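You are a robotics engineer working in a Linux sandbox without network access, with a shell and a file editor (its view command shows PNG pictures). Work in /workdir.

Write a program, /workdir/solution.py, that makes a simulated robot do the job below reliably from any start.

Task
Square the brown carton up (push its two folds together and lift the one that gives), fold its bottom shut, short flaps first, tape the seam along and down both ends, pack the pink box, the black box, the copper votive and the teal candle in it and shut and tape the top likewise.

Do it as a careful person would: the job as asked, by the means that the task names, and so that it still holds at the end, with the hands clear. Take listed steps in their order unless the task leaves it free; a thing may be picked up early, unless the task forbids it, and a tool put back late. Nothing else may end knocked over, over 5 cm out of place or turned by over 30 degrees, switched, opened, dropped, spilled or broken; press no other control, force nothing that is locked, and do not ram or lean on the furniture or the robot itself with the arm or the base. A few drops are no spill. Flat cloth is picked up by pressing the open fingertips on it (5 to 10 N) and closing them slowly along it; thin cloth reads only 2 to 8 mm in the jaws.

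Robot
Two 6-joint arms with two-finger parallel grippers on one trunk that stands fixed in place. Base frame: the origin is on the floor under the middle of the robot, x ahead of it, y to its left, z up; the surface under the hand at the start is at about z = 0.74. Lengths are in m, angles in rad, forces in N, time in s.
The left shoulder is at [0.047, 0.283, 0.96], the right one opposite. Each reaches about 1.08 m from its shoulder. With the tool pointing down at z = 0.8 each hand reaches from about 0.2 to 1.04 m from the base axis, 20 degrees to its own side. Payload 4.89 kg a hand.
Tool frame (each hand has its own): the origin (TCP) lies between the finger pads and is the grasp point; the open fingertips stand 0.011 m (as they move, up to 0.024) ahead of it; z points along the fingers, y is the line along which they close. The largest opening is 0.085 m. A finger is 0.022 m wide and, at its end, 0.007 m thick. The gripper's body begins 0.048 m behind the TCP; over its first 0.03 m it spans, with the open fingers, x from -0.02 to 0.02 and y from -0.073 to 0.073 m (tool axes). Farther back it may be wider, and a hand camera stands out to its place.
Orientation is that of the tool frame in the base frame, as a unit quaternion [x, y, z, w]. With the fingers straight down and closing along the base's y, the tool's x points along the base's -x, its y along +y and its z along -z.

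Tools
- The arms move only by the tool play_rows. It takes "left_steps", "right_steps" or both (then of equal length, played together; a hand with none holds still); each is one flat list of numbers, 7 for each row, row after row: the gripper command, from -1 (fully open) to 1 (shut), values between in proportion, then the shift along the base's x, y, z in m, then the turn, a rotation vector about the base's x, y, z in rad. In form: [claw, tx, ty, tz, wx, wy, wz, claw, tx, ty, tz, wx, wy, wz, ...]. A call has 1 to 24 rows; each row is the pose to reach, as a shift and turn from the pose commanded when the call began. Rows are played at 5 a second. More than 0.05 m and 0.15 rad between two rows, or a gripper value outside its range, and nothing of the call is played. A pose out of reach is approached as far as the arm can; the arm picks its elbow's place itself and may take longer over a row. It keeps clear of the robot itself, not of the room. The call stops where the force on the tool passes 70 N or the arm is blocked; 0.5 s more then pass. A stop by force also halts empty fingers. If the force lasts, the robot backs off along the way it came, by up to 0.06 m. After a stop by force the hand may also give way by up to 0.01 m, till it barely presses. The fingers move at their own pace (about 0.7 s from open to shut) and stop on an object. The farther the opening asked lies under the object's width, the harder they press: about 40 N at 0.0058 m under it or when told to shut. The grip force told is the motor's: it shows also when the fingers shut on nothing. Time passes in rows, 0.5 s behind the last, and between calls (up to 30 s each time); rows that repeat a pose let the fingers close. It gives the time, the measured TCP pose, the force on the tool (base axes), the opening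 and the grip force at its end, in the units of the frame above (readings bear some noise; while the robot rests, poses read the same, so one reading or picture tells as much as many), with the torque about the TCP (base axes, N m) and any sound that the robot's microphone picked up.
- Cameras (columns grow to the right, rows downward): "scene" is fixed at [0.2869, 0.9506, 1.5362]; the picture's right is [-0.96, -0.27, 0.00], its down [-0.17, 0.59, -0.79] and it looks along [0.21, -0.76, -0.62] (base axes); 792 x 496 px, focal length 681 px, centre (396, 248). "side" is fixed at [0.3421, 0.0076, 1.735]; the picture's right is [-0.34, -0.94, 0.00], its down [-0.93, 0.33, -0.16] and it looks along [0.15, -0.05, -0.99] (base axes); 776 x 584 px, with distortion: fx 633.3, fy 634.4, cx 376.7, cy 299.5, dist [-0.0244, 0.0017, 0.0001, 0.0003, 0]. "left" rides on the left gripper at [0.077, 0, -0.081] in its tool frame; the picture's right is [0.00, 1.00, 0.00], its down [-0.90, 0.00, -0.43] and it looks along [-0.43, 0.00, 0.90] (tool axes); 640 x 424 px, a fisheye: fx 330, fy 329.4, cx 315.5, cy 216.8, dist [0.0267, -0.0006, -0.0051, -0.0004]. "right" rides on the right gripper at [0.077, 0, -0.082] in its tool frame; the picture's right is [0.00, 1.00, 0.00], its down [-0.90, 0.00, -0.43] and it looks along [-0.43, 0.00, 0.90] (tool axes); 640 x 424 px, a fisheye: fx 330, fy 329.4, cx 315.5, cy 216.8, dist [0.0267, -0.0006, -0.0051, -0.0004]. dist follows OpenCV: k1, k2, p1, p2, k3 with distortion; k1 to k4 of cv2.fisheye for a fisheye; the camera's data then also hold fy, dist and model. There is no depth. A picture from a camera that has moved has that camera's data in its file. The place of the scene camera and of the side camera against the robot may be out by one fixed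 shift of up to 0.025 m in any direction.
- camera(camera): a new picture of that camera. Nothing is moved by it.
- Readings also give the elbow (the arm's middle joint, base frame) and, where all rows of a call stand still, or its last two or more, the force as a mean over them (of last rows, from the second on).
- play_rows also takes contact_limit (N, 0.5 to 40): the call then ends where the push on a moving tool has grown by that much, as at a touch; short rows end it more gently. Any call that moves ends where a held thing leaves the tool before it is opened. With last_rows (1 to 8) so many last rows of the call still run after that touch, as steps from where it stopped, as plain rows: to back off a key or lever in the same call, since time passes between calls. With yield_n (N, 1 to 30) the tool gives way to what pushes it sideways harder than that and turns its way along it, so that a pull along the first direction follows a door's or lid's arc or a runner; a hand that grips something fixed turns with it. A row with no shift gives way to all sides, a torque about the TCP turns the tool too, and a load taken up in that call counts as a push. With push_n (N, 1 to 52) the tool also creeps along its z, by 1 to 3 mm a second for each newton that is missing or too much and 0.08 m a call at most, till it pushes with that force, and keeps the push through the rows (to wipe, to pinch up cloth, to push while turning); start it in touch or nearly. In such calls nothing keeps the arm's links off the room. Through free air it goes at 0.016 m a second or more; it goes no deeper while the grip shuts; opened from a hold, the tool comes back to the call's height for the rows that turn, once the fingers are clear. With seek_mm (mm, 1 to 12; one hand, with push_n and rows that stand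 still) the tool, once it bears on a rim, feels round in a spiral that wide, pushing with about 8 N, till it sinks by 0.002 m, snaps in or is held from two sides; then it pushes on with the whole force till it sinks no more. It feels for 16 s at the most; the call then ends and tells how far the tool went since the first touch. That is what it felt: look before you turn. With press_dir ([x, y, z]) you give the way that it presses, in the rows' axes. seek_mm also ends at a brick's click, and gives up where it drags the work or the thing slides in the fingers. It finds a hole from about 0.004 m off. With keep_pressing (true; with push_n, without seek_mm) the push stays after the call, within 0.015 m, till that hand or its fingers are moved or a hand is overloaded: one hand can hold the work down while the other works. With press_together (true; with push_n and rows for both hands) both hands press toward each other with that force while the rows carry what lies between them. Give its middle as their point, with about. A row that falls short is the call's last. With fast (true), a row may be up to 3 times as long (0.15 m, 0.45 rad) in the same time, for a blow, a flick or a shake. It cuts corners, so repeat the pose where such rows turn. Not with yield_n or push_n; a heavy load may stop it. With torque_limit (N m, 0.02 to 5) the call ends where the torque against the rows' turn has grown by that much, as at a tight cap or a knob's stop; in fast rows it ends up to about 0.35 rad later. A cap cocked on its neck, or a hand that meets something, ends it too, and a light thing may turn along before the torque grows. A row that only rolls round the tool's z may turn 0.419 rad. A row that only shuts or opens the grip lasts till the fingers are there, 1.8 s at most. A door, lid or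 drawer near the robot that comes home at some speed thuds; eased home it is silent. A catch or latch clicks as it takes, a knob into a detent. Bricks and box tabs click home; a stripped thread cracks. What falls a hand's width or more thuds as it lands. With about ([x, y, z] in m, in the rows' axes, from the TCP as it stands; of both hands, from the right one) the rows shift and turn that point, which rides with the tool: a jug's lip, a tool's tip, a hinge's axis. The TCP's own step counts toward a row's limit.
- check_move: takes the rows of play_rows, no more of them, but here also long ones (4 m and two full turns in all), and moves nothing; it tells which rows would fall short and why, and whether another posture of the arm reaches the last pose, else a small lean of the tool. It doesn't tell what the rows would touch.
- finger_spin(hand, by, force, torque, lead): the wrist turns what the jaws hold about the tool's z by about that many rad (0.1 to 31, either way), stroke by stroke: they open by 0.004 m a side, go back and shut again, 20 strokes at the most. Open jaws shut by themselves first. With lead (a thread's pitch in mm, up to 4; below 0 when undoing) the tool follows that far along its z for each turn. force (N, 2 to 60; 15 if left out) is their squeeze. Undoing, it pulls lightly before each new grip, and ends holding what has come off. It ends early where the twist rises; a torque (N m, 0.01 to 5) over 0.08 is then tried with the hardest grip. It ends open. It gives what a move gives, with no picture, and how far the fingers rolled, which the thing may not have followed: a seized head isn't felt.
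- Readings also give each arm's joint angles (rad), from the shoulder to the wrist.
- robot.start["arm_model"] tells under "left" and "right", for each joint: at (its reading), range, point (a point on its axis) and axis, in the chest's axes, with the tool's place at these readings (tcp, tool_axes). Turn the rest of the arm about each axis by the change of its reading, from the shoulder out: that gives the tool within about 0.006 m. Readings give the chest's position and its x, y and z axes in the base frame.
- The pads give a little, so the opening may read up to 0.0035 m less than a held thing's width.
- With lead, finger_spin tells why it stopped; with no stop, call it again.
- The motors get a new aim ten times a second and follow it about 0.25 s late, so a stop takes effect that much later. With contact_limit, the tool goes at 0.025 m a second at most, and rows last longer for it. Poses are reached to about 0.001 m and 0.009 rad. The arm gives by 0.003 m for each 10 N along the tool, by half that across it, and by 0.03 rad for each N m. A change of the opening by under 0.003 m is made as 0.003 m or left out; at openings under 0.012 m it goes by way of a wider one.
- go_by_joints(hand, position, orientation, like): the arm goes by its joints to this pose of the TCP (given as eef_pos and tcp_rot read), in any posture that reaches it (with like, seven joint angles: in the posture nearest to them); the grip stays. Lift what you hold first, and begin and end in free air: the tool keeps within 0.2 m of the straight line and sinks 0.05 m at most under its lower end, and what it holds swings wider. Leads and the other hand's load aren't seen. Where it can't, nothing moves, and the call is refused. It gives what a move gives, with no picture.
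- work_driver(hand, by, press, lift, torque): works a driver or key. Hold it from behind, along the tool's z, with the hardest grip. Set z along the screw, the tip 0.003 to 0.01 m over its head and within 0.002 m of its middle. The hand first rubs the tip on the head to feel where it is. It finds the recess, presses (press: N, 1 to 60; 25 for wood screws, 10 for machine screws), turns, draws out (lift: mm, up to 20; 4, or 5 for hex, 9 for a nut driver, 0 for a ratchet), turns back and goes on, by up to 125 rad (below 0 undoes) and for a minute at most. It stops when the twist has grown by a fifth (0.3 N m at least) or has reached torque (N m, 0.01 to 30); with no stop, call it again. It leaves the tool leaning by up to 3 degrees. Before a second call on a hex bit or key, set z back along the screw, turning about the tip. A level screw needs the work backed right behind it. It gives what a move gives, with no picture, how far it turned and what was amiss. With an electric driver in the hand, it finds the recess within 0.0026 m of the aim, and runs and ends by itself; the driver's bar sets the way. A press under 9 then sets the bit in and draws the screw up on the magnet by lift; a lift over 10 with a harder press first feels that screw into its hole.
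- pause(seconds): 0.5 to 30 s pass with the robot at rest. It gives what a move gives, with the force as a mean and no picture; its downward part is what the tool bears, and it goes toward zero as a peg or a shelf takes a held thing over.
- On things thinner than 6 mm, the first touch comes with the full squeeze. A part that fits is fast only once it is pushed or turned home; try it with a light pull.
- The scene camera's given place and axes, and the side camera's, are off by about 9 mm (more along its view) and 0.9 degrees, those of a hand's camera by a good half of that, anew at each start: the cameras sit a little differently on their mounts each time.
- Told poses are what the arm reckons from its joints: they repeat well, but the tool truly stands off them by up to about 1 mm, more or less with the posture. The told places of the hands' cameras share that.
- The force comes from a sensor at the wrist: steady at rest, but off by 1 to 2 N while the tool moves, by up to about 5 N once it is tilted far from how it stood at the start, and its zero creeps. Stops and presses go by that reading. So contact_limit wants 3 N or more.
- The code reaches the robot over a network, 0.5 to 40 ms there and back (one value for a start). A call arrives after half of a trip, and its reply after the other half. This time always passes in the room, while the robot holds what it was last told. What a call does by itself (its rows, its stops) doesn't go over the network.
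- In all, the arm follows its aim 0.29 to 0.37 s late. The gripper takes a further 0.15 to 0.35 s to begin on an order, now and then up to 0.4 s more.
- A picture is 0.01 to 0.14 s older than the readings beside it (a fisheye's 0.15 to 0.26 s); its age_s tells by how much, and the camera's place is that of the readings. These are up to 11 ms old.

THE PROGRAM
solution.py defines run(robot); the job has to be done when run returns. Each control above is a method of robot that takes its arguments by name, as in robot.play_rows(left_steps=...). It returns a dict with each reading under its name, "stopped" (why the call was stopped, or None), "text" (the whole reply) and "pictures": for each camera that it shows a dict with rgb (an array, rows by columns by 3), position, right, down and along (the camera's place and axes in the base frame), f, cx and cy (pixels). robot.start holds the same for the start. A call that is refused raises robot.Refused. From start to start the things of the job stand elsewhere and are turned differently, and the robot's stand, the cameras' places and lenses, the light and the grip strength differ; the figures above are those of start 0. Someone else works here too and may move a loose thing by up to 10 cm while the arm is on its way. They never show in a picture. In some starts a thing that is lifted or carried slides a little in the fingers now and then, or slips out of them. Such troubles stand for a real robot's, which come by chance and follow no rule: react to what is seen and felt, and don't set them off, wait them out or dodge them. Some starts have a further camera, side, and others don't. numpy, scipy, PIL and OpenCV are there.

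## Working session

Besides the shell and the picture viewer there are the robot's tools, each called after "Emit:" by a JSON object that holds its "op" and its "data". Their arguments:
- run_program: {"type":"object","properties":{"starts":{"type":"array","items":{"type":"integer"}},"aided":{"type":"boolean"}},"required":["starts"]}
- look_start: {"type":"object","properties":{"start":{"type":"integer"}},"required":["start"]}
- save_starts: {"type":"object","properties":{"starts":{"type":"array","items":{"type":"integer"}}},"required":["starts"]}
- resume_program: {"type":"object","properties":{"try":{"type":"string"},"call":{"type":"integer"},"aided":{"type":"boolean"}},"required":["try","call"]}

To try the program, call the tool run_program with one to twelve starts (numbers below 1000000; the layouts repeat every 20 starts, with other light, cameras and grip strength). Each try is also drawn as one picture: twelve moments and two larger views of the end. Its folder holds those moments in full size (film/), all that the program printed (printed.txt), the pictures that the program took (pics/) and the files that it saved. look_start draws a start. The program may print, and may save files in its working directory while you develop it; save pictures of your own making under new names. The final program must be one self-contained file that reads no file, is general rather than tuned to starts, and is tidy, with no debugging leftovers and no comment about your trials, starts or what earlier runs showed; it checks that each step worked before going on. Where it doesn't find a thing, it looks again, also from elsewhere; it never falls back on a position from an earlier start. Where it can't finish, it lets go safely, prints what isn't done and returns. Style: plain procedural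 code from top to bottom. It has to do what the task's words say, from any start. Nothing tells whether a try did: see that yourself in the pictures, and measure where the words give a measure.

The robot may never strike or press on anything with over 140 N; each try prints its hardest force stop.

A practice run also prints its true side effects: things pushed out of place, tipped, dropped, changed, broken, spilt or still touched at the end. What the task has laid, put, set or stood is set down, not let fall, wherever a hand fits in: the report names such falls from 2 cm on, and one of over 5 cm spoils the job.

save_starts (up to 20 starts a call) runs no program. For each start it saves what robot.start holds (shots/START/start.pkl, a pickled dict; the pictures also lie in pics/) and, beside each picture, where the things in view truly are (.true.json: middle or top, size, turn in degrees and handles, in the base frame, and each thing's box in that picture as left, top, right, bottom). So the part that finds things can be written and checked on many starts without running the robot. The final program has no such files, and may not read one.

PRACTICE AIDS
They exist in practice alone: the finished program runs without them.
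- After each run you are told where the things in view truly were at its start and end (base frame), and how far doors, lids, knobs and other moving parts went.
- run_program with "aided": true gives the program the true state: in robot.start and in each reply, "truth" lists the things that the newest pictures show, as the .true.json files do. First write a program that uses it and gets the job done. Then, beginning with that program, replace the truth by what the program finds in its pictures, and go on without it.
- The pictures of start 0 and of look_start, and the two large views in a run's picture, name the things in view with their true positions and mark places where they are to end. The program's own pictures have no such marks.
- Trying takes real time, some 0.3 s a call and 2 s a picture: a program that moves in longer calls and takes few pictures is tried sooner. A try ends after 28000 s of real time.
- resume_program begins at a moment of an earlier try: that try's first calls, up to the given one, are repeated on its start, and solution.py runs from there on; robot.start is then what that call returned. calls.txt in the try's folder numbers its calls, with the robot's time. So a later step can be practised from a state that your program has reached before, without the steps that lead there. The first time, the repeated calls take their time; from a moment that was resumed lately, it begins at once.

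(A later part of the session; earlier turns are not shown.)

```bash
cd /workdir && cat src/p7_job.py
```

```text
# ---------------------------------------------------------------- feeling the way

NOTHING = np.zeros((0, 4))


def both(frame, path):
    """The left and the right hand's poses along a path of pairs in this frame."""
    return [[frame @ pair[i] for pair in path] for i in (0, 1)]


def nudged(hand, way):
    return shift(way) @ W['aim'][hand]


def bear(hand, way, wanted, tare, most=0.008, stiffness=2500):
    """Move a hand along way till it presses with about the wanted force. Returns how far that was."""
    gone, felt = 0, 0
    for _ in range(7):
        before, felt = felt, (tare - force(hand)) @ way
        step = np.clip(np.clip((wanted - felt) / stiffness, -0.003, 5 / stiffness), -most - gone, most - gone)
        if abs(wanted - felt) < 0.8 or abs(step) < 0.0003 or 0.7 * wanted < before <= felt < min(before + 0.2, wanted):
            break
        must(move(**{hand: nudged(hand, step * way)}, hold=2), 'pressing')
        gone += step
    return gone


def withdraw(*hands, height=0.1):
    """Draw hands back along their fingers and up."""
    back = {hand: W['aim'][hand] @ up(-0.04) for hand in hands}
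    must(move(**{hand: [T, up(height - 0.04) @ T] for hand, T in back.items()}, step=0.03), 'withdrawing')


# ---------------------------------------------------------------- the goods

def pick_up(name):
    """Lift a good with the right hand. Returns the frame that it was gripped in."""
    width = GOODS[name][2]
    for _ in range(6):
        frame, free = choose_grasp(name)
        trace('grasp', name, frame, free)
        travel(right=up(0.09) @ frame @ good_grip(name), right_gap=width + 0.016)
        if not still_there(name, ['right']):
            continue
        frame = W['things'][name] @ turn(Z, min((0, 180) if GOODS[name][1] else range(0, 360, 15),
                                                key=lambda spin: abs(wrap(heading(W['things'][name]) + spin - heading(frame)))))
        hand = frame @ good_grip(name)
        move(right=up(0.055) @ hand, hold=1)
        if not move(right=hand, contact_limit=7):
            grip(right=width - 0.003)
            if gripping('right'):
                W['load']['right'] = carried(inv(good_grip(name)), np.c_[np.concatenate(good_shape(name)[:1]) * (1, 1, 0.2), np.full(len(good_shape(name)[0]), 0.012)])
                if not move(right=up(0.12) @ hand, step=0.02, hold=1) and gripping('right'):
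                    return frame
                del W['load']['right']
        grip(right=width + 0.016)
        must(move(right=up(0.12) @ hand), 'leaving the ' + name)
    raise Stuck('the %s could not be picked up' % name)


def put_down(name, target, height):
    """Take the held good to that height over the target and set it down. Returns whether it got there."""
    hand = target @ good_grip(name)
    try:
        travel(right=up(height) @ hand, but=[name])
    except Stuck:
        if gripping('right'):
            raise
    if gripping('right'):
        stop = move(right=up(-0.006) @ hand, contact_limit=5)
        trace('set down', stop, W['at']['right'][2, 3] - hand[2, 3])
    there = gripping('right')
    del W['load']['right']
    grip(right=GOODS[name][2] + 0.008)
    if there:
        back = W['aim']['right'] @ up(-0.04)
        must(move(right=[back, up(height - 0.04) @ back], step=0.025, hold=2), 'leaving the ' + name)
    return there


def set_aside(name):
    for _ in range(4):
        frame = pick_up(name)
        spot = choose_parking(name, frame)
        trace('parking', name, spot)
        if put_down(name, spot, 0.1):
            place_thing(name, spot)
            return
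        if not seek(name):
            break
    raise Stuck('the %s could not be put aside' % name)


# ---------------------------------------------------------------- squaring the carton up

def make_room():
    """Choose where to work, and move the goods that are in the way there. Returns where to square the carton up."""
    W['station'], W['spread'], work = choose_station()
    taken = goods_near(work, 0.012)
    place, near, more = choose_opening_place(W['things']['flat'], W['station'], taken)
    W['work'] = np.r_[work, more]
    trace('station', W['station'], W['spread'], 'place', place, taken, near)
    waiting = [name for name, in_way in zip(GOODS, taken | near) if in_way]
    if waiting:
        travel(left=vantage('left', W['things']['flat'][:3, 3] + 0.2 * Y, 0.42, -15))
    while waiting:
        name = max(waiting, key=lambda name: choose_grasp(name)[1])
        set_aside(name)
        waiting.remove(name)
    return place


def slide_flat(place):
    """Press on the flat carton with both hands and slide it there."""
    travel(*[W['things']['flat'] @ T for T in slide_pair(0.07)], left_gap=0, right_gap=0)
    if not still_there('flat', HANDS):
        return False
    flat = W['things']['flat']
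    must(move(*both(flat, [slide_pair(0.03)]), hold=2), 'coming down on the carton')
    tares = {hand: force(hand) for hand in HANDS}
    must(move(*both(flat, [slide_pair(0.009)]), step=0.008, hold=2), 'pressing on the carton')
    for hand in HANDS:
        bear(hand, -Z, 7, tares[hand], 0.005)
    pressing = [inv(flat) @ W['aim'][hand] for hand in HANDS]
    must(move(*[[blend(flat, place, share) @ T for share in np.linspace(0.2, 1, 5)] for T in pressing], step=0.008, hold=1), 'sliding the carton')
    place_thing('flat', place)
    must(move(*both(place, [slide_pair(0.07)]), step=0.02), 'leaving the carton')
    return True


def bend_walls(flat, most):
    """From the flat carton's folds, raise the upper fold and bend the walls over to the angle most."""
    def arc(angles, squeezes):
        return both(flat, [squaring_pair(*at) for at in zip(angles, squeezes)])

    must(move(*arc([2], [-0.005]), step=0.02, hold=2), 'going to the folds')
    tare = force('left')
    must(move(*arc([2], [0.0088]), step=0.003, hold=1), 'pushing the folds together')
    must(move(*arc([5, 8, 11, 14], [0.0088] * 4), step=0.015, hold=2), 'lifting the fold')
    if (force('left') - tare) @ flat[:3, 1] < 10:
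        return False
    angles = np.arange(18, 101, 4.1)
    must(move(*arc(angles, np.interp(angles, (14, 30, 45), (0.0088, 0.0007, 0))), step=0.015, hold=1), 'raising the fold')
    away = nudged('left', 0.04 * flat[:3, 1])
    must(move(left=[away, shift(0.08 * flat[:3, 1] + 0.15 * Z) @ away]), 'leaving the fold')
    angles = np.r_[np.linspace(104, most, 12), most, most, np.linspace(most, 70, 12)]
    must(move(right=arc(angles, 0 * angles)[1], step=0.025), 'bending the walls over')
    return True


def square_up():
    place = make_room()
    for _ in range(7):
        flat = W['things']['flat']
        if norm(flat[:3, 3] - place[:3, 3]) > 0.008 or abs(heading(flat) - heading(place)) > 2.5:
            if not slide_flat(place):
                place = make_room()
                continue
        travel(*[W['things']['flat'] @ up(0.06) @ T for T in squaring_pair(2, -0.005)], left_gap=0.05, right_gap=0.05)
        if not still_there('flat', HANDS):
            place = make_room()
            continue
        flat = W['things']['flat']
        if norm(flat[:3, 3] - place[:3, 3]) > 0.008 or abs(heading(flat) - heading(place)) > 2.5:
            continue
        bent = bend_walls(flat, 142)
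        if bent:
            place_carton('lying', flat @ SQUARED)
        must(move(**{hand: nudged(hand, 0.01 * SIDE[hand] * flat[:3, 1] + 0.07 * Z) for hand in HANDS}), 'leaving the folds')
        if bent and see_carton('lying'):
            return
        if not seek('flat'):
            break
    raise Stuck('the carton did not square up')


# ---------------------------------------------------------------- turning the carton

def carry_carton(path):
    """Both hands take the carton along a path of pairs. Returns whether they kept it."""
    W['load'] = dict.fromkeys(HANDS, NOTHING)
    stop = move(*zip(*path[:-1]), step=0.022) or move(*path[-1], step=0.012, hold=2)
    W['load'] = {}
    return not stop


def stand_on_end():
    for _ in range(4):
        lying = W['things']['carton']
        slant = max(SLANTS, key=lambda slant: min(upend_room(lying, W['station'], slant, obstacles('carton'))[0], 0.02))
        frames = upend_frames(lying, up(0.001) @ W['station'])
        travel(*[frames[0] @ T for T in pinch_pair(slant, 0.08)], left_gap=0.03, right_gap=0.03)
        if not move(*[frames[0] @ T for T in pinch_pair(slant)], contact_limit=8):
            grip(left=0, right=0)
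            if min(map(opening, HANDS)) > 0.0008 and carry_carton([[frame @ T for T in pinch_pair(slant)] for frame in frames[1:]]):
                place_carton('sleeve', W['station'])
        grip(left=0.03, right=0.03)
        must(move(*[W['aim'][hand] @ up(-0.07) for hand in HANDS], step=0.025), 'leaving the flaps')
        state = see_carton('sleeve', 'lying')
        if state == 'sleeve':
            return
        if state is None:
            break
    raise Stuck('the carton could not be stood on end')


def turn_over():
    states = ('bottom shut', 'on end', 'open')
    k = 0
    for _ in range(6):
        start = W['things']['carton']
        hover, near, tight = (tumble_path(k, start, up(0.001) @ W['station'], W['spread'], gap)[0] for gap in (0.03, 0.012, -0.002))
        travel(*[up(0.06) @ T for T in hover[0]], left_gap=0.06, right_gap=0.06)
        must(move(*near[0], step=0.02, hold=2), 'going to the walls')
        tares = {hand: force(hand) for hand in HANDS}
        must(move(*tight[0], step=0.005, hold=2), 'squeezing the walls')
        squeeze = np.mean([(force(hand) - tares[hand]) @ start[:3, 1] * SIDE[hand] for hand in HANDS])
        trace('squeeze', squeeze)
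        if carry_carton(tight[1:]):
            place_carton(states[k + 1], W['station'])
        across = unit(W['aim']['left'][:3, 3] - W['aim']['right'][:3, 3])
        must(move(*[[nudged(hand, SIDE[hand] * out * across + height * Z) for out, height in ((0.01, 0), (0.03, 0), (0.05, 0.08))] for hand in HANDS],
                  step=0.02), 'leaving the walls')
        state = see_carton(*states[k:k + 2])
        if state is None:
            break
        k = states.index(state)
        if k == 2:
            return
    raise Stuck('the carton could not be turned over')


# ---------------------------------------------------------------- shutting and taping

def fold_flaps(hinge):
    """Fold the short flaps, then the long ones; the right hand ends holding all of them down."""
    frame = W['things']['carton']
    splay = max(0, -W['bends'].min())
    short, left, right = short_flaps_path(hinge, splay), left_flap_path(hinge, splay), right_flap_path(hinge, splay)
    straddle = [frame @ T for T in straddle_path(hinge)]
    travel(*[frame @ T for T in short[0]], left_gap=0, right_gap=0)
    must(move(*both(frame, short[1:2]), step=0.025), 'going to the short flaps')
    must(move(*both(frame, short[2:]), step=0.01, hold=2), 'folding the short flaps')
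    must(move(right=[frame @ short[i][1] for i in (-3, -5)], step=0.02), 'leaving the near flap')
    W['grip']['right'] = WIDE
    must(move(right=[up(0.02) @ W['aim']['right'], up(0.02) @ straddle[0], straddle[0]], step=0.02, hold=2), 'opening over the near flap')
    must(move(right=straddle[1:], step=0.01, hold=2), 'holding the short flaps')
    must(move(left=nudged('left', 0.04 * frame[:3, 0] + 0.07 * Z)), 'leaving the far flap')
    travel(left=frame @ left[0])
    must(move(left=frame @ left[1], step=0.025, hold=2), 'going to the left flap')
    tare = force('left')
    must(move(left=[frame @ T for T in left[2:] + [up(-0.006) @ left[-1]]], step=0.01, hold=2), 'folding the left flap')
    must(move(right=nudged('right', 0.11 * Z), step=0.03, hold=2), 'leaving the short flaps')
    bear('left', -Z, 20, tare)
    travel(right=frame @ right[0], right_gap=0.06)
    must(move(right=frame @ right[1], step=0.025, hold=2), 'going to the right flap')
    W['tare'] = force('right')
    must(move(right=[frame @ T for T in right[2:] + [up(-0.006) @ right[-1]]], step=0.01, hold=2), 'folding the right flap')
    must(move(left=nudged('left', 0.05 * frame[:3, 1] + 0.08 * Z), step=0.03, hold=2), 'leaving the left flap')
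    state = 'bottom shut' if hinge == BOTTOM_UP else 'top shut'
    place_carton(state, frame)
    see_carton(state, hands=['left'])


def gun_slant(gun):
    """The most slanting hand that reaches the gun's handle."""
    def free(slant):
        poses = [gun_grip(slant), gun_grip(slant) @ up(-0.06), up(0.05) @ gun_grip(slant) @ up(-0.06), up(0.17) @ gun_grip(slant)]
        return least_room(gun[None], [leg(poses, gaps=(0.06, 0))], obstacles('gun'))[0]

    return max(range(GUN_LEAN, -5, -5), key=lambda slant: min(free(slant), 0.015))


def holds_gun():
    return gripping('left') and 0.015 < opening('left') < 0.035


def fetch_gun():
    """Lift the gun. Its handle rises first in a loose grip, so that the head hangs lower than it is to be for taping."""
    for _ in range(6):
        slant = gun_slant(W['things']['gun'])
        trace('gun slant', slant)
        travel(left=up(0.05) @ W['things']['gun'] @ gun_grip(slant) @ up(-0.06), left_gap=0.06)
        if not still_there('gun', ['left']):
            continue
        hand = W['things']['gun'] @ gun_grip(slant)
        move(left=hand @ up(-0.045), hold=1)
        if not move(left=hand, contact_limit=7):
            grip(left=0.0195)
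            W['load']['left'] = gun_load(GUN_LEAN, GUN_SAG)
            if holds_gun():
                move(left=up(0.2 * sin(GUN_LEAN + 5 - slant)) @ hand, step=0.01, hold=2)
                grip(left=0)
            if holds_gun() and not move(left=up(0.17) @ hand, step=0.02, hold=1) and holds_gun():
                del W['blocks']['gun']
                return
            del W['load']['left']
        grip(left=0.06)
        withdraw('left')
    raise Stuck('the tape gun could not be picked up')


def return_gun():
    home = W['things']['gun']
    hand = home @ gun_grip(gun_slant(home))
    W['load']['left'] = gun_load(GUN_LEAN, GUN_SAG)
    travel(left=up(0.17) @ hand)
    must(move(left=up(0.025) @ hand, step=0.015, hold=2), 'lowering the tape gun')
    move(left=up(-0.002) @ hand, contact_limit=8)
    del W['load']['left']
    grip(left=0.06)
    withdraw('left')
    place_thing('gun', home)


def true_gun(hinge):
    """Push the gun's head against the carton's left wall, which turns it in the fingers to a known lean."""
    frame = W['things']['carton']
    travel(left=frame @ truing_pose(hinge, 0.07))
    must(move(left=frame @ truing_pose(hinge, 0), step=0.01, hold=2), 'truing the tape gun')
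    must(move(left=frame @ up(0.06) @ truing_pose(hinge, 0.025), step=0.025), 'leaving the wall')
    W['load']['left'] = gun_load(GUN_LEAN)


def hold_beside_seam(hinge):
    """The right hand gives the seam free and holds the carton down beside it."""
    frame = W['things']['carton']
    W['grip']['right'] = 0.066
    lifted = nudged('right', 0.04 * Z)
    must(move(right=[lifted, shift(-0.11 * frame[:3, 1]) @ lifted]), 'leaving the seam')
    W['grip']['right'] = 0
    must(move(right=up(0.03) @ frame @ side_hold(hinge), hold=2), 'going to the side')
    W['tare'] = force('right')
    must(move(right=up(-0.003) @ frame @ side_hold(hinge), step=0.008, hold=2), 'holding the carton')


def lay_tape(hinge):
    """Roll the tape up the near end, along the seam and down the far end, and cut it.

    Returns whether the tape was heard to run on each of the three, and to part only at the blade."""
    frame = W['things']['carton']
    ahead = frame[:3, 0]

    def roll(*points, step=0.006):
        must(move(left=[frame @ taping_pose(hinge, *point) for point in points], step=step, hold=2), 'taping')

    def ran(rips):
        whole = heard('rip') >= rips and not heard('snap') and holds_gun()
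        trace('tape heard', heard('rip'), heard('snap'), whole)
        W['heard'] = []
        return whole

    travel(left=frame @ taping_pose(hinge, -0.145, 0.01, 15))
    roll((-0.135, -0.047, 15), step=0.015)
    tare, W['heard'] = force('left'), []
    roll((-0.119, -0.047, 15))
    near = -0.119 + bear('left', ahead, 5.8, tare, 0.016, 800)
    roll((near, 0.004, 15), (near - 0.002, 0.012, 12), (near + 0.002, 0.019, 6), (near + 0.012, 0.019, 0), (near + 0.013, 0.013, 0))
    if not ran(1):
        return False
    top = 0.013 - bear('left', -Z, 8, tare, 0.014)
    for x, pitch in ((-0.07, -3), (-0.04, -5), (0.02, -5), (0.06, -20), (0.075, -35), (0.09, -50)):
        roll((x, top, pitch), step=0.008)
        if x == -0.04 and W['grip']['right'] > 0:
            if not ran(1):
                return False
            hold_beside_seam(hinge)
        if (tare - force('left')) @ ahead > 5:
            return False
        top -= bear('left', -Z, 7.5, tare, 0.004, 2500 + 28 * pitch)
    tare[:2] = force('left')[:2]
    for far in near + np.arange(0.226, 0.25, 0.003):
        roll((far, top, -50))
        if (force('left') - tare)[2] < 2.5:
            break
    if not ran(3):
        return False
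    roll((far, top - 0.006, -50))
    far -= bear('left', -ahead, 5.8, tare, 0.014, 800)
    roll((far, top - 0.055, -50))
    trace('near, top, far', near, top, far)
    whole = ran(1)
    for pitch in (-42, -37, -32, -27):
        roll((far + 0.0005 * max(pitch + 40, 0), top - 0.055, pitch))
        if heard('snap'):
            return whole
    return False


def clear_gun():
    """Take the gun's head off the carton, whichever face it is on."""
    frame = W['things']['carton']
    x = apply(inv(frame) @ W['aim']['left'] @ inv(gun_grip(GUN_LEAN)), ROLLER)[0]
    out = frame[:3, 0] * np.sign(x) * (abs(x) > 0.1)
    must(move(left=[nudged('left', 0.03 * out + 0.01 * Z), nudged('left', 0.045 * out + 0.085 * Z)], step=0.015), 'leaving the tape')


def tape_seam(hinge):
    state = 'bottom shut' if hinge == BOTTOM_UP else 'top shut'
    for _ in range(3):
        fetch_gun()
        bear('right', -Z, 12 if W['grip']['right'] > 0 else 18, W['tare'])
        true_gun(hinge)
        whole = lay_tape(hinge)
        clear_gun()
        if whole:
            withdraw('right')
        return_gun()
        if see_carton(state, hands=HANDS if whole else ['left']) and whole:
            return
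    raise Stuck('the tape does not hold')


# ---------------------------------------------------------------- packing

def splay_flaps():
    frame = W['things']['carton']
    for out in (X, Y):
        path = splay_path(out)
        travel(*[frame @ T for T in path[0]], left_gap=0, right_gap=0)
        must(move(*both(frame, path[1:2]), step=0.02), 'going between the flaps')
        must(move(*both(frame, path[2:]), step=0.01, hold=2), 'bending the flaps out')
        must(move(*both(frame, path[4:1:-2] + path[:1]), step=0.02), 'leaving the flaps')
    place_carton('splayed', frame)
    if not see_carton('splayed'):
        raise Stuck('the open carton is not to be found')


def pack(name):
    for _ in range(4):
        pick_up(name)
        if put_down(name, W['things']['carton'] @ packed_pose(name), 0.21):
            del W['blocks'][name]
            look('right')
            return
        if not seek(name):
            break
    raise Stuck('the %s could not be packed' % name)


def pack_goods():
    frame = W['things']['carton']
    others = [up(height) @ frame @ packed_pose(name) @ good_grip(name) for name in GOODS for height in (0, 0.21)]
    travel(left=vantage('left', apply(frame, 0.1 * Z), 0.45, -15, others))
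    for name in GOODS:
        pack(name)
    if not see_carton('splayed'):
        raise Stuck('the packed carton is not to be found')
```

```bash
cd /workdir && cat src/p5_find.py src/p9_run.py src/x_dev.py; cat mk lg
```

```text
# ---------------------------------------------------------------- finding the things

# For each hand's camera: where it is, the spot of the table that it looks at, and the side of its picture's foot.
SURVEY = [(((0.38, 0.35, 1.3), (0.62, 0.35), 0), ((0.32, -0.18, 1.3), (0.55, -0.15), 0)),
          (((0.55, 0.24, 1.26), (0.6, -0.1), -75), ((0.5, -0.25, 1.36), (0.6, -0.42), -70)),
          (((0.55, 0.42, 1.28), (0.65, 0.55), 70), ((0.55, -0.14, 1.26), (0.6, 0.18), 75)),
          (((0.56, 0.25, 1.23), (0.56, 0.2), 0), ((0.54, -0.14, 1.23), (0.54, -0.12), 0))]

# name: tone, shape, the faces to search by, step, yaws, inset, and the least score and share of outline that will do
SOUGHT = {
    'flat': ('card', flat_shape, [rectangle(-0.131, 0.131, -0.183, 0.183, 0.008)], 0.02, range(-88, 89, 8), 0.015, 0.45, 0.6),
    'table': ('grey', table_shape, table_shape(), 0.02, range(-60, 31, 5), 0.02, 0.15, 0.25),
    'leaflet': ('paper', leaflet_shape, leaflet_shape(), 0.02, range(-66, 37, 6), 0.012, 0.1, 0.3),
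    'gun': ('red', gun_shape, gun_shape()[:2], 0.012, range(-120, 121, 10), 0.009, 0.35, 0.55),
}


def values_of(T):
    return vec(T[0, 3], T[1, 3], heading(T))


def table_places(step, near=None):
    """Places to search: all over the table, or round a pose."""
    places = grid(0.6, 0.1, 0.6, 0.7, step) if near is None else grid(*near[:2, 3], 0.13, 0.13, step)
    if 'table' not in W['things']:
        return places
    local = apply(inv(W['things']['table']), places)
    return places[(local[:, :2] > 0).all(1) & (local[:, :2] < (0.62, 1.1)).all(1)]


def find(name, views, near=None):
    """The pose of a thing in these views, sought everywhere or round near; None if it is not to be seen."""
    if name in GOODS:
        return find_good(name, views, near)
    kind, shape, faces, step, yaws, inset, least_score, least_share = SOUGHT[name]
    places = table_places(step, near)
    if name == 'table':
        places = grid(0.32, -0.25, 0.28, 0.26, step)
        views = cover(views, [apply(W['things']['flat'], rectangle(-0.15, 0.15, -0.2, 0.2, 0.005))])
    guess, score = search(faces, kind, views, places, yaws, inset)
    values, share = fit(shape, kind, views, guess)
    trace(name, values, score, share)
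    return flat_pose(*values) if score > least_score and share > least_share else None


def find_good(name, views, near):
    kind, length, _, _ = GOODS[name]
    faces = good_shape(name)
    places = table_places(0.01, near)
    if 'leaflet' in W['things']:
        views = cover(views, [apply(W['things']['leaflet'], face) for face in leaflet_shape()])
    spots = np.c_[places + 0.005 * Z, np.full(len(places), 0.01)][:, None]
    places = places[ball_gap(spots, [W['blocks'][other] for other in ('carton', 'gun', 'leaflet') if other in W['blocks']]) > 0]
    best, merit = None, 0
    for _ in range(3):
        guess, score = search(faces[:1], kind, views, places, range(0, 180, 15) if length else [0], 0.009)
        yaws = guess[2] + np.arange(-24, 25, 6) if length else [0]
        start, _ = search(faces[:1], 'any', views, grid(*guess[:2], 0.024, 0.024, 0.004), yaws, 0.003)
        values, share = fit(lambda: faces, 'any', views, start, reaches=(3, 3))
        trace(name, values, score, share)
        if share > 0.65 and score > 0.12 and share + score > merit:
            best, merit = flat_pose(values[0], values[1], values[2] if length else 0), share + score
        if merit > 1.2 or score < 0.12:
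            break
        places = places[norm(places[:, :2] - guess[:2], axis=1) > 0.03]
    return best


# state: the carton's own frame in its frame on the table, its upper hinges' height, its upper flaps' bend and how sure that is
STATES = {'lying': (LYING, BOTTOM_UP, 0, 3), 'sleeve': (np.eye(4), BOTTOM_UP, 0, 8), 'bottom shut': (np.eye(4), BOTTOM_UP, 90, 0.5),
          'on end': (TUMBLES[1], BOTTOM_UP, 90, 0.5), 'open': (np.eye(4), UPRIGHT, 0, 8), 'splayed': (np.eye(4), UPRIGHT, -22, 8),
          'top shut': (np.eye(4), UPRIGHT, 90, 0.5)}


def carton_faces(state, shear, *bends):
    return [apply(STATES[state][0], face) for face in carton_shape(STATES[state][1], shear, *bends)]


def find_carton(state, views):
    """The share of the carton's outline that is seen if it is in this state, and its x, y, yaw, shear and bends."""
    near = W['things']['carton']
    usual, trust = [0] + [STATES[state][2]] * 4, [5] + [STATES[state][3]] * 4
    guess, score = search(carton_faces(state, *usual), 'card', views, grid(*near[:2, 3], 0.144, 0.144, 0.012),
                          heading(near) + np.arange(-48, 49, 6), 0.01, near)
    values, share = fit(lambda *own: carton_faces(state, *own), 'card', views, (*guess, *usual), trust, (14, 10, 6, 3, 3))
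    trace(state, values, score, share)
    return share, values


def place_carton(state, T, *own):
    own = own or [0] + [STATES[state][2]] * 4
    W['things']['carton'], W['shear'], W['bends'] = T, own[0], vec(own[1:])
    W['blocks']['carton'] = hull(T, np.concatenate(carton_faces(state, *own)))


def vantage(hand, target, distance, swing=0, other=None):
    """A pose with room from which the hand's camera looks down at the target, from its own side if it can.

    The other hand is at the poses other meanwhile, if they are given."""
    wanted = SIDE[hand] * (125 + swing)
    options = sorted(itertools.product(range(0, 360, 15), (50, 60, 70, 80), (1, 1.2)),
                     key=lambda o: abs(wrap(o[0] - wanted)) + 1.5 * abs(o[1] - 58) + 100 * o[2])
    poses = vec([viewpoint(hand, target + scale * distance * vec(cos(around) * cos(high), sin(around) * cos(high), sin(high)),
                           target, -vec(cos(around), sin(around), 0)) for around, high, scale in options])
    q = {hand: solve_joints(hand, poses)[:, None]}
    if other is not None:
        second = HANDS[hand == 'left']
        q[second] = solve_joints(second, np.reshape(other, (1, -1, 4, 4)))
    free = room(q, obstacles(), dict.fromkeys(HANDS, WIDE), W['load'], only=hand).min(1)
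    if free.max() < 0:
        raise Stuck('no place to look from')
    return poses[np.argmax(free >= min(0.04, free.max()))]


def inspect(target, distance, swing, hands=HANDS):
    """Pictures of a spot from these hands."""
    poses = {hand: W['aim'][hand] for hand in HANDS if hand not in hands}
    for hand in hands:
        poses[hand] = vantage(hand, target, distance, swing, poses.get(HANDS[hand == 'left']))
    travel(**{hand: poses[hand] for hand in hands})
    return [look(hand) for hand in hands]


def see_carton(*states, hands=HANDS):
    """Look at the carton, from elsewhere if need be; note where it is and return which of these states it is in."""
    middle = apply(W['things']['carton'], 0.1 * Z)
    for distance, swing in ((0.42, 0), (0.5, 35), (0.55, -30)):
        views = inspect(middle, distance, swing, hands)
        if len(hands) == 1:
            views += inspect(middle, distance, swing - 55, hands)
        share, values, state = max(((*find_carton(state, views), state) for state in states), key=lambda found: found[0])
        if share > 0.5:
            place_carton(state, flat_pose(*values[:3]), *values[3:])
            return state
    return None


def seek(name, hands=HANDS):
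    """Look for a thing that is not where it was: round that place, then from farther off and everywhere."""
    last = W['things'][name]
    for distance, swing, near in ((0.36, 0, last), (0.45, 40, None), (0.55, -30, None)):
        found = find(name, inspect(last[:3, 3], distance, swing, hands), near)
        if found is not None:
            place_thing(name, found)
            return True
    return False


def still_there(name, hands):
    """Take a last look from where the hands hover; if the thing has been moved, find it again."""
    last = W['things'][name]
    found = find(name, [look(hand) for hand in hands], last)
    if found is None:
        if not seek(name, hands):
            raise Stuck('the %s is not to be found' % name)
        return False
    place_thing(name, found)
    return norm(found[:3, 3] - last[:3, 3]) < 0.015 and abs(wrap(heading(found) - heading(last), 180)) < 10


def survey():
    must(move(*[up(max(0, 1.13 - W['aim'][hand][2, 3])) @ W['aim'][hand] for hand in HANDS]), 'raising the hands')
    W['blocks']['unknown'] = block(shift(0.9, 0, 0), (1.3, 2, 1.05))
    views = []
    for aside in (0, 0.06, -0.05):
        for pair in SURVEY:
            travel(*[viewpoint(hand, vec(eye) + aside * X, (*spot, TABLE), vec(cos(foot), sin(foot), 0))
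                     for hand, (eye, spot, foot) in zip(HANDS, pair)])
            views += [look(hand) for hand in HANDS]
        calibrate(views)
        W['things'] = {}
        for name in (*SOUGHT, *GOODS):
            found = find(name, views)
            if found is None:
                break
            place_thing(name, found)
        else:
            del W['blocks']['unknown']
            return
    raise Stuck('not found: ' + name)



# ---------------------------------------------------------------- the job

STEPS = [('find the things', survey),
         ('square the carton up', square_up),
         ('stand it on end', stand_on_end),
         ('fold its bottom shut', lambda: fold_flaps(BOTTOM_UP)),
         ('tape its bottom', lambda: tape_seam(BOTTOM_UP)),
         ('turn it upright', turn_over),
         ('spread its top flaps', splay_flaps),
         ('pack the goods', pack_goods),
         ('fold its top shut', lambda: fold_flaps(UPRIGHT)),
         ('tape its top', lambda: tape_seam(UPRIGHT))]

import pickle, copy, traceback, time as _time
DEV = dict(log=open('log.txt', 'w'), pics=[], states={}, truth={})
np.set_printoptions(suppress=True, precision=3, linewidth=200)


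def trace(*a):
    def f(x):
        if np.shape(x) == (4, 4):
            return '(%.3f %.3f %.3f | %.1f)' % (*x[:3, 3], heading(x))
        return np.round(x * 1.0, 3) if isinstance(x, (float, np.ndarray, np.floating)) else x
    print('%6.1f' % W['reply']['time'], *[f(x) for x in a], file=DEV['log'], flush=True)


def snapshot(name):
    DEV['states'][name] = copy.deepcopy({k: v for k, v in W.items() if k != 'robot'})
    pickle.dump(DEV['states'], open('state.pkl', 'wb'))


class Proxy:
    def __init__(self, robot):
        self.r, self.start, self.Refused = robot, robot.start, robot.Refused

    def __getattr__(self, name):
        def call(**k):
            r = getattr(self.r, name)(**k)
            if name == 'camera':
                p = r['pictures'][k['camera']]
                t = r.get('truth') or []
                t = {x['name']: x for x in (t['things'] if isinstance(t, dict) else t)}
                DEV['truth'].update(t)
                DEV['pics'].append(dict({a: b for a, b in p.items() if a != 'rgb'}, hand=k['camera'], at=dict(W['at']), truth=t, t=W['reply']['time'],
                                        reply=W['reply'], askew=W['askew'], things=dict(W['things']), blocks=dict(W['blocks'])))
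                pickle.dump(DEV['pics'], open('views.pkl', 'wb'))
                c = t.get('brown carton')
                g = t.get('red tape gun')
                if g and 'left' in W['load'] and len(W['load']) == 1:
                    G = inv(W['at']['left'] @ inv(gun_grip(GUN_LEAN)))
                    m = apply(G, g['centre']) - 0.029 * Z
                    d = m + 0.029 * Z - apply(G, g['handles'][0])
                    trace('gun off', (m * 1000).round(), 'twist %.1f lean %.1f' % (np.degrees(np.arctan2(d[2], d[0])), np.degrees(np.arctan2(d[1], d[0])) - 10.8), W['reply']['left_ft_torque'])
                if c:
                    trace('  pic', len(DEV['pics']) - 1, k['camera'], 'TRUE', c['centre'], c.get('yaw'), c.get('tilt'),
                          ' '.join('%s=%d' % (''.join(w[0] for w in n.split()[2:]), x['now']) for n, x in sorted(t.items()) if 'now' in x and 'carton' in n))
                else:
                    trace('  pic', len(DEV['pics']) - 1, k['camera'])
            else:
                extra = ' | '.join(l for l in r['text'].split('\n') if not l.startswith(('left_', 'right_', 'time', 'chest', 'left joints', 'right joints')))
                print('%6.1f' % r['time'], '   .', *['%s%s F%s o%.0f' % (h[0], np.round(vec(r[h + '_eef_pos']) * 1000).astype(int).tolist(), r[h + '_contact_force'], r[h + '_opening'] * 1000) + ('g%.0f' % r[h + '_finger_force'] if r[h + '_finger_force'] > 2 and r[h + '_opening'] > .001 else '')
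                                                 for h in HANDS], extra[:230], file=DEV['log'], flush=True)
                if DEV.get('spy'):
                    note(r)
                    self.camera(camera='scene')
            return r
        return call


def run(robot):
    if not STATE:
        start_up(Proxy(robot))
    else:
        W['robot'] = Proxy(robot)
        W.update(pickle.loads(__import__('zlib').decompress(__import__('base64').b64decode(STATE))))
    for i, (what, step) in list(enumerate(STEPS))[FIRST:LAST]:
        snapshot(i)
        DEV['spy'] = i in SPY
        trace('=====', i, what)
        try:
            step()
        except Exception as why:
            print('FAILED', i, what, repr(why)[:200], 't=%.0f' % W['reply']['time'])
            trace(traceback.format_exc())
            break
    else:
        snapshot(i + 1)
        print('done', i, 't=%.0f' % W['reply']['time'])
    W['robot'].camera(camera='scene')
#!/usr/bin/env python3
"""mk LAST [RUNDIR FIRST] | mk final"""
import sys,pickle,glob,subprocess,base64,zlib,re
a=sys.argv[1:]
s=''.join(open(f).read() for f in sorted(glob.glob('/workdir/src/p[0-9]*.py')))
if a[0]=='final':
    s=re.sub(r'\n *trace\(.*','',s).rstrip()+'\n'
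else:
    state,first=None,0
    if len(a)>1:
        d=glob.glob('/workdir/runs/%s*'%a[1])[0]; first=int(a[2]); Wd=pickle.load(open(d+'/state.pkl','rb'))[first]
        c=[l.split() for l in open(d+'/calls.txt')]; c=[x for x in c if float(x[1])<=Wd['reply']['time']+.051 and x[3]!='camera'][-1]
        print('resume',d.split('/')[-1],'call',c); state=base64.b64encode(zlib.compress(pickle.dumps(Wd)))
    s+='\nSTATE, FIRST, LAST, SPY = %r, %d, %d, [%s]\n'%(state,first,int(a[0])+1,__import__('os').environ.get('SPY',''))+open('/workdir/src/x_dev.py').read()+(open('/workdir/'+__import__('os').environ['EXP']).read() if 'EXP' in __import__('os').environ else '')
open('/workdir/solution.py','w').write(s); compile(s,'solution.py','exec'); subprocess.run('date')
#!/usr/bin/env python3
"""lg RUN [FIRST [LAST]] [-q]: compact log"""
import sys,glob,re
a=[x for x in sys.argv[1:] if x[0]!='-']; q='-q' in sys.argv
d=sorted(glob.glob('/workdir/runs/'+a[0]))[-1]; lo=int(a[1]) if len(a)>1 else 0; hi=int(a[2]) if len(a)>2 else (lo if len(a)>1 else 99)
k=-1; out=[]; last={}; lt=None
for l in open(d+'/log.txt'):
    l=l.rstrip()
    m=re.search(r'===== (\d+)',l)
    if m: k=int(m[1])
    if not lo<=k<=hi or l.startswith(('    ~','  File "/nix')) or l.strip().startswith(('~','^')): continue
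    l=re.sub(r'; the commanded pose.*| \(the readings.*','',l).replace('the force on the tool changed by as much as was asked','TOUCH').replace('stopped in row','@').replace(', ',',')
    l=re.sub(r'stops so far[^|]*\|?','',l); l=re.sub(r' +',' ',l)
    if ' . l[' in l:
        if q and '@' not in l and 'heard' not in l: continue
        for h in 'lr':
            m=re.search(h+r'\[([^]]*)\] F\[([^]]*)\] o(\d+)(g\d+)?',l); p=list(map(float,(m[1]+','+m[2]+','+m[3]).split(',')))
            if h in last and max(abs(x-y) for x,y in zip(p,last[h]))<1.6: l=l.replace(m[0],'')
            else: last[h]=p; l=l.replace(m[0],'%s[%s] F%s o%s'%(h,m[1],','.join('%d'%round(x) for x in p[3:6]),m[3]+(m[4] or '')))
        out.append(re.sub(r' +',' ',l.replace(' . ',' '))[:200])
    elif ' pic ' in l:
        t=l.split('TRUE')[1] if 'TRUE' in l else ''
        t=re.sub(r' (bw|rw)=\d+| \w[tb]f=0(?= |$)','',t)
        if 'scene' in l:
            if t!=lt and out: out[-1]+=' >>'+t
        elif t!=lt or not q: out.append(' '.join(l.split()[:4])+(t if t!=lt else ''))
        lt=t
    elif 'gun off' in l: out[-1]+=' G'+re.sub(r'.*gun off|twist |lean |\[[^]]*\]$','',l)
    else: out.append(l[:200])
print('\n'.join(out))
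```

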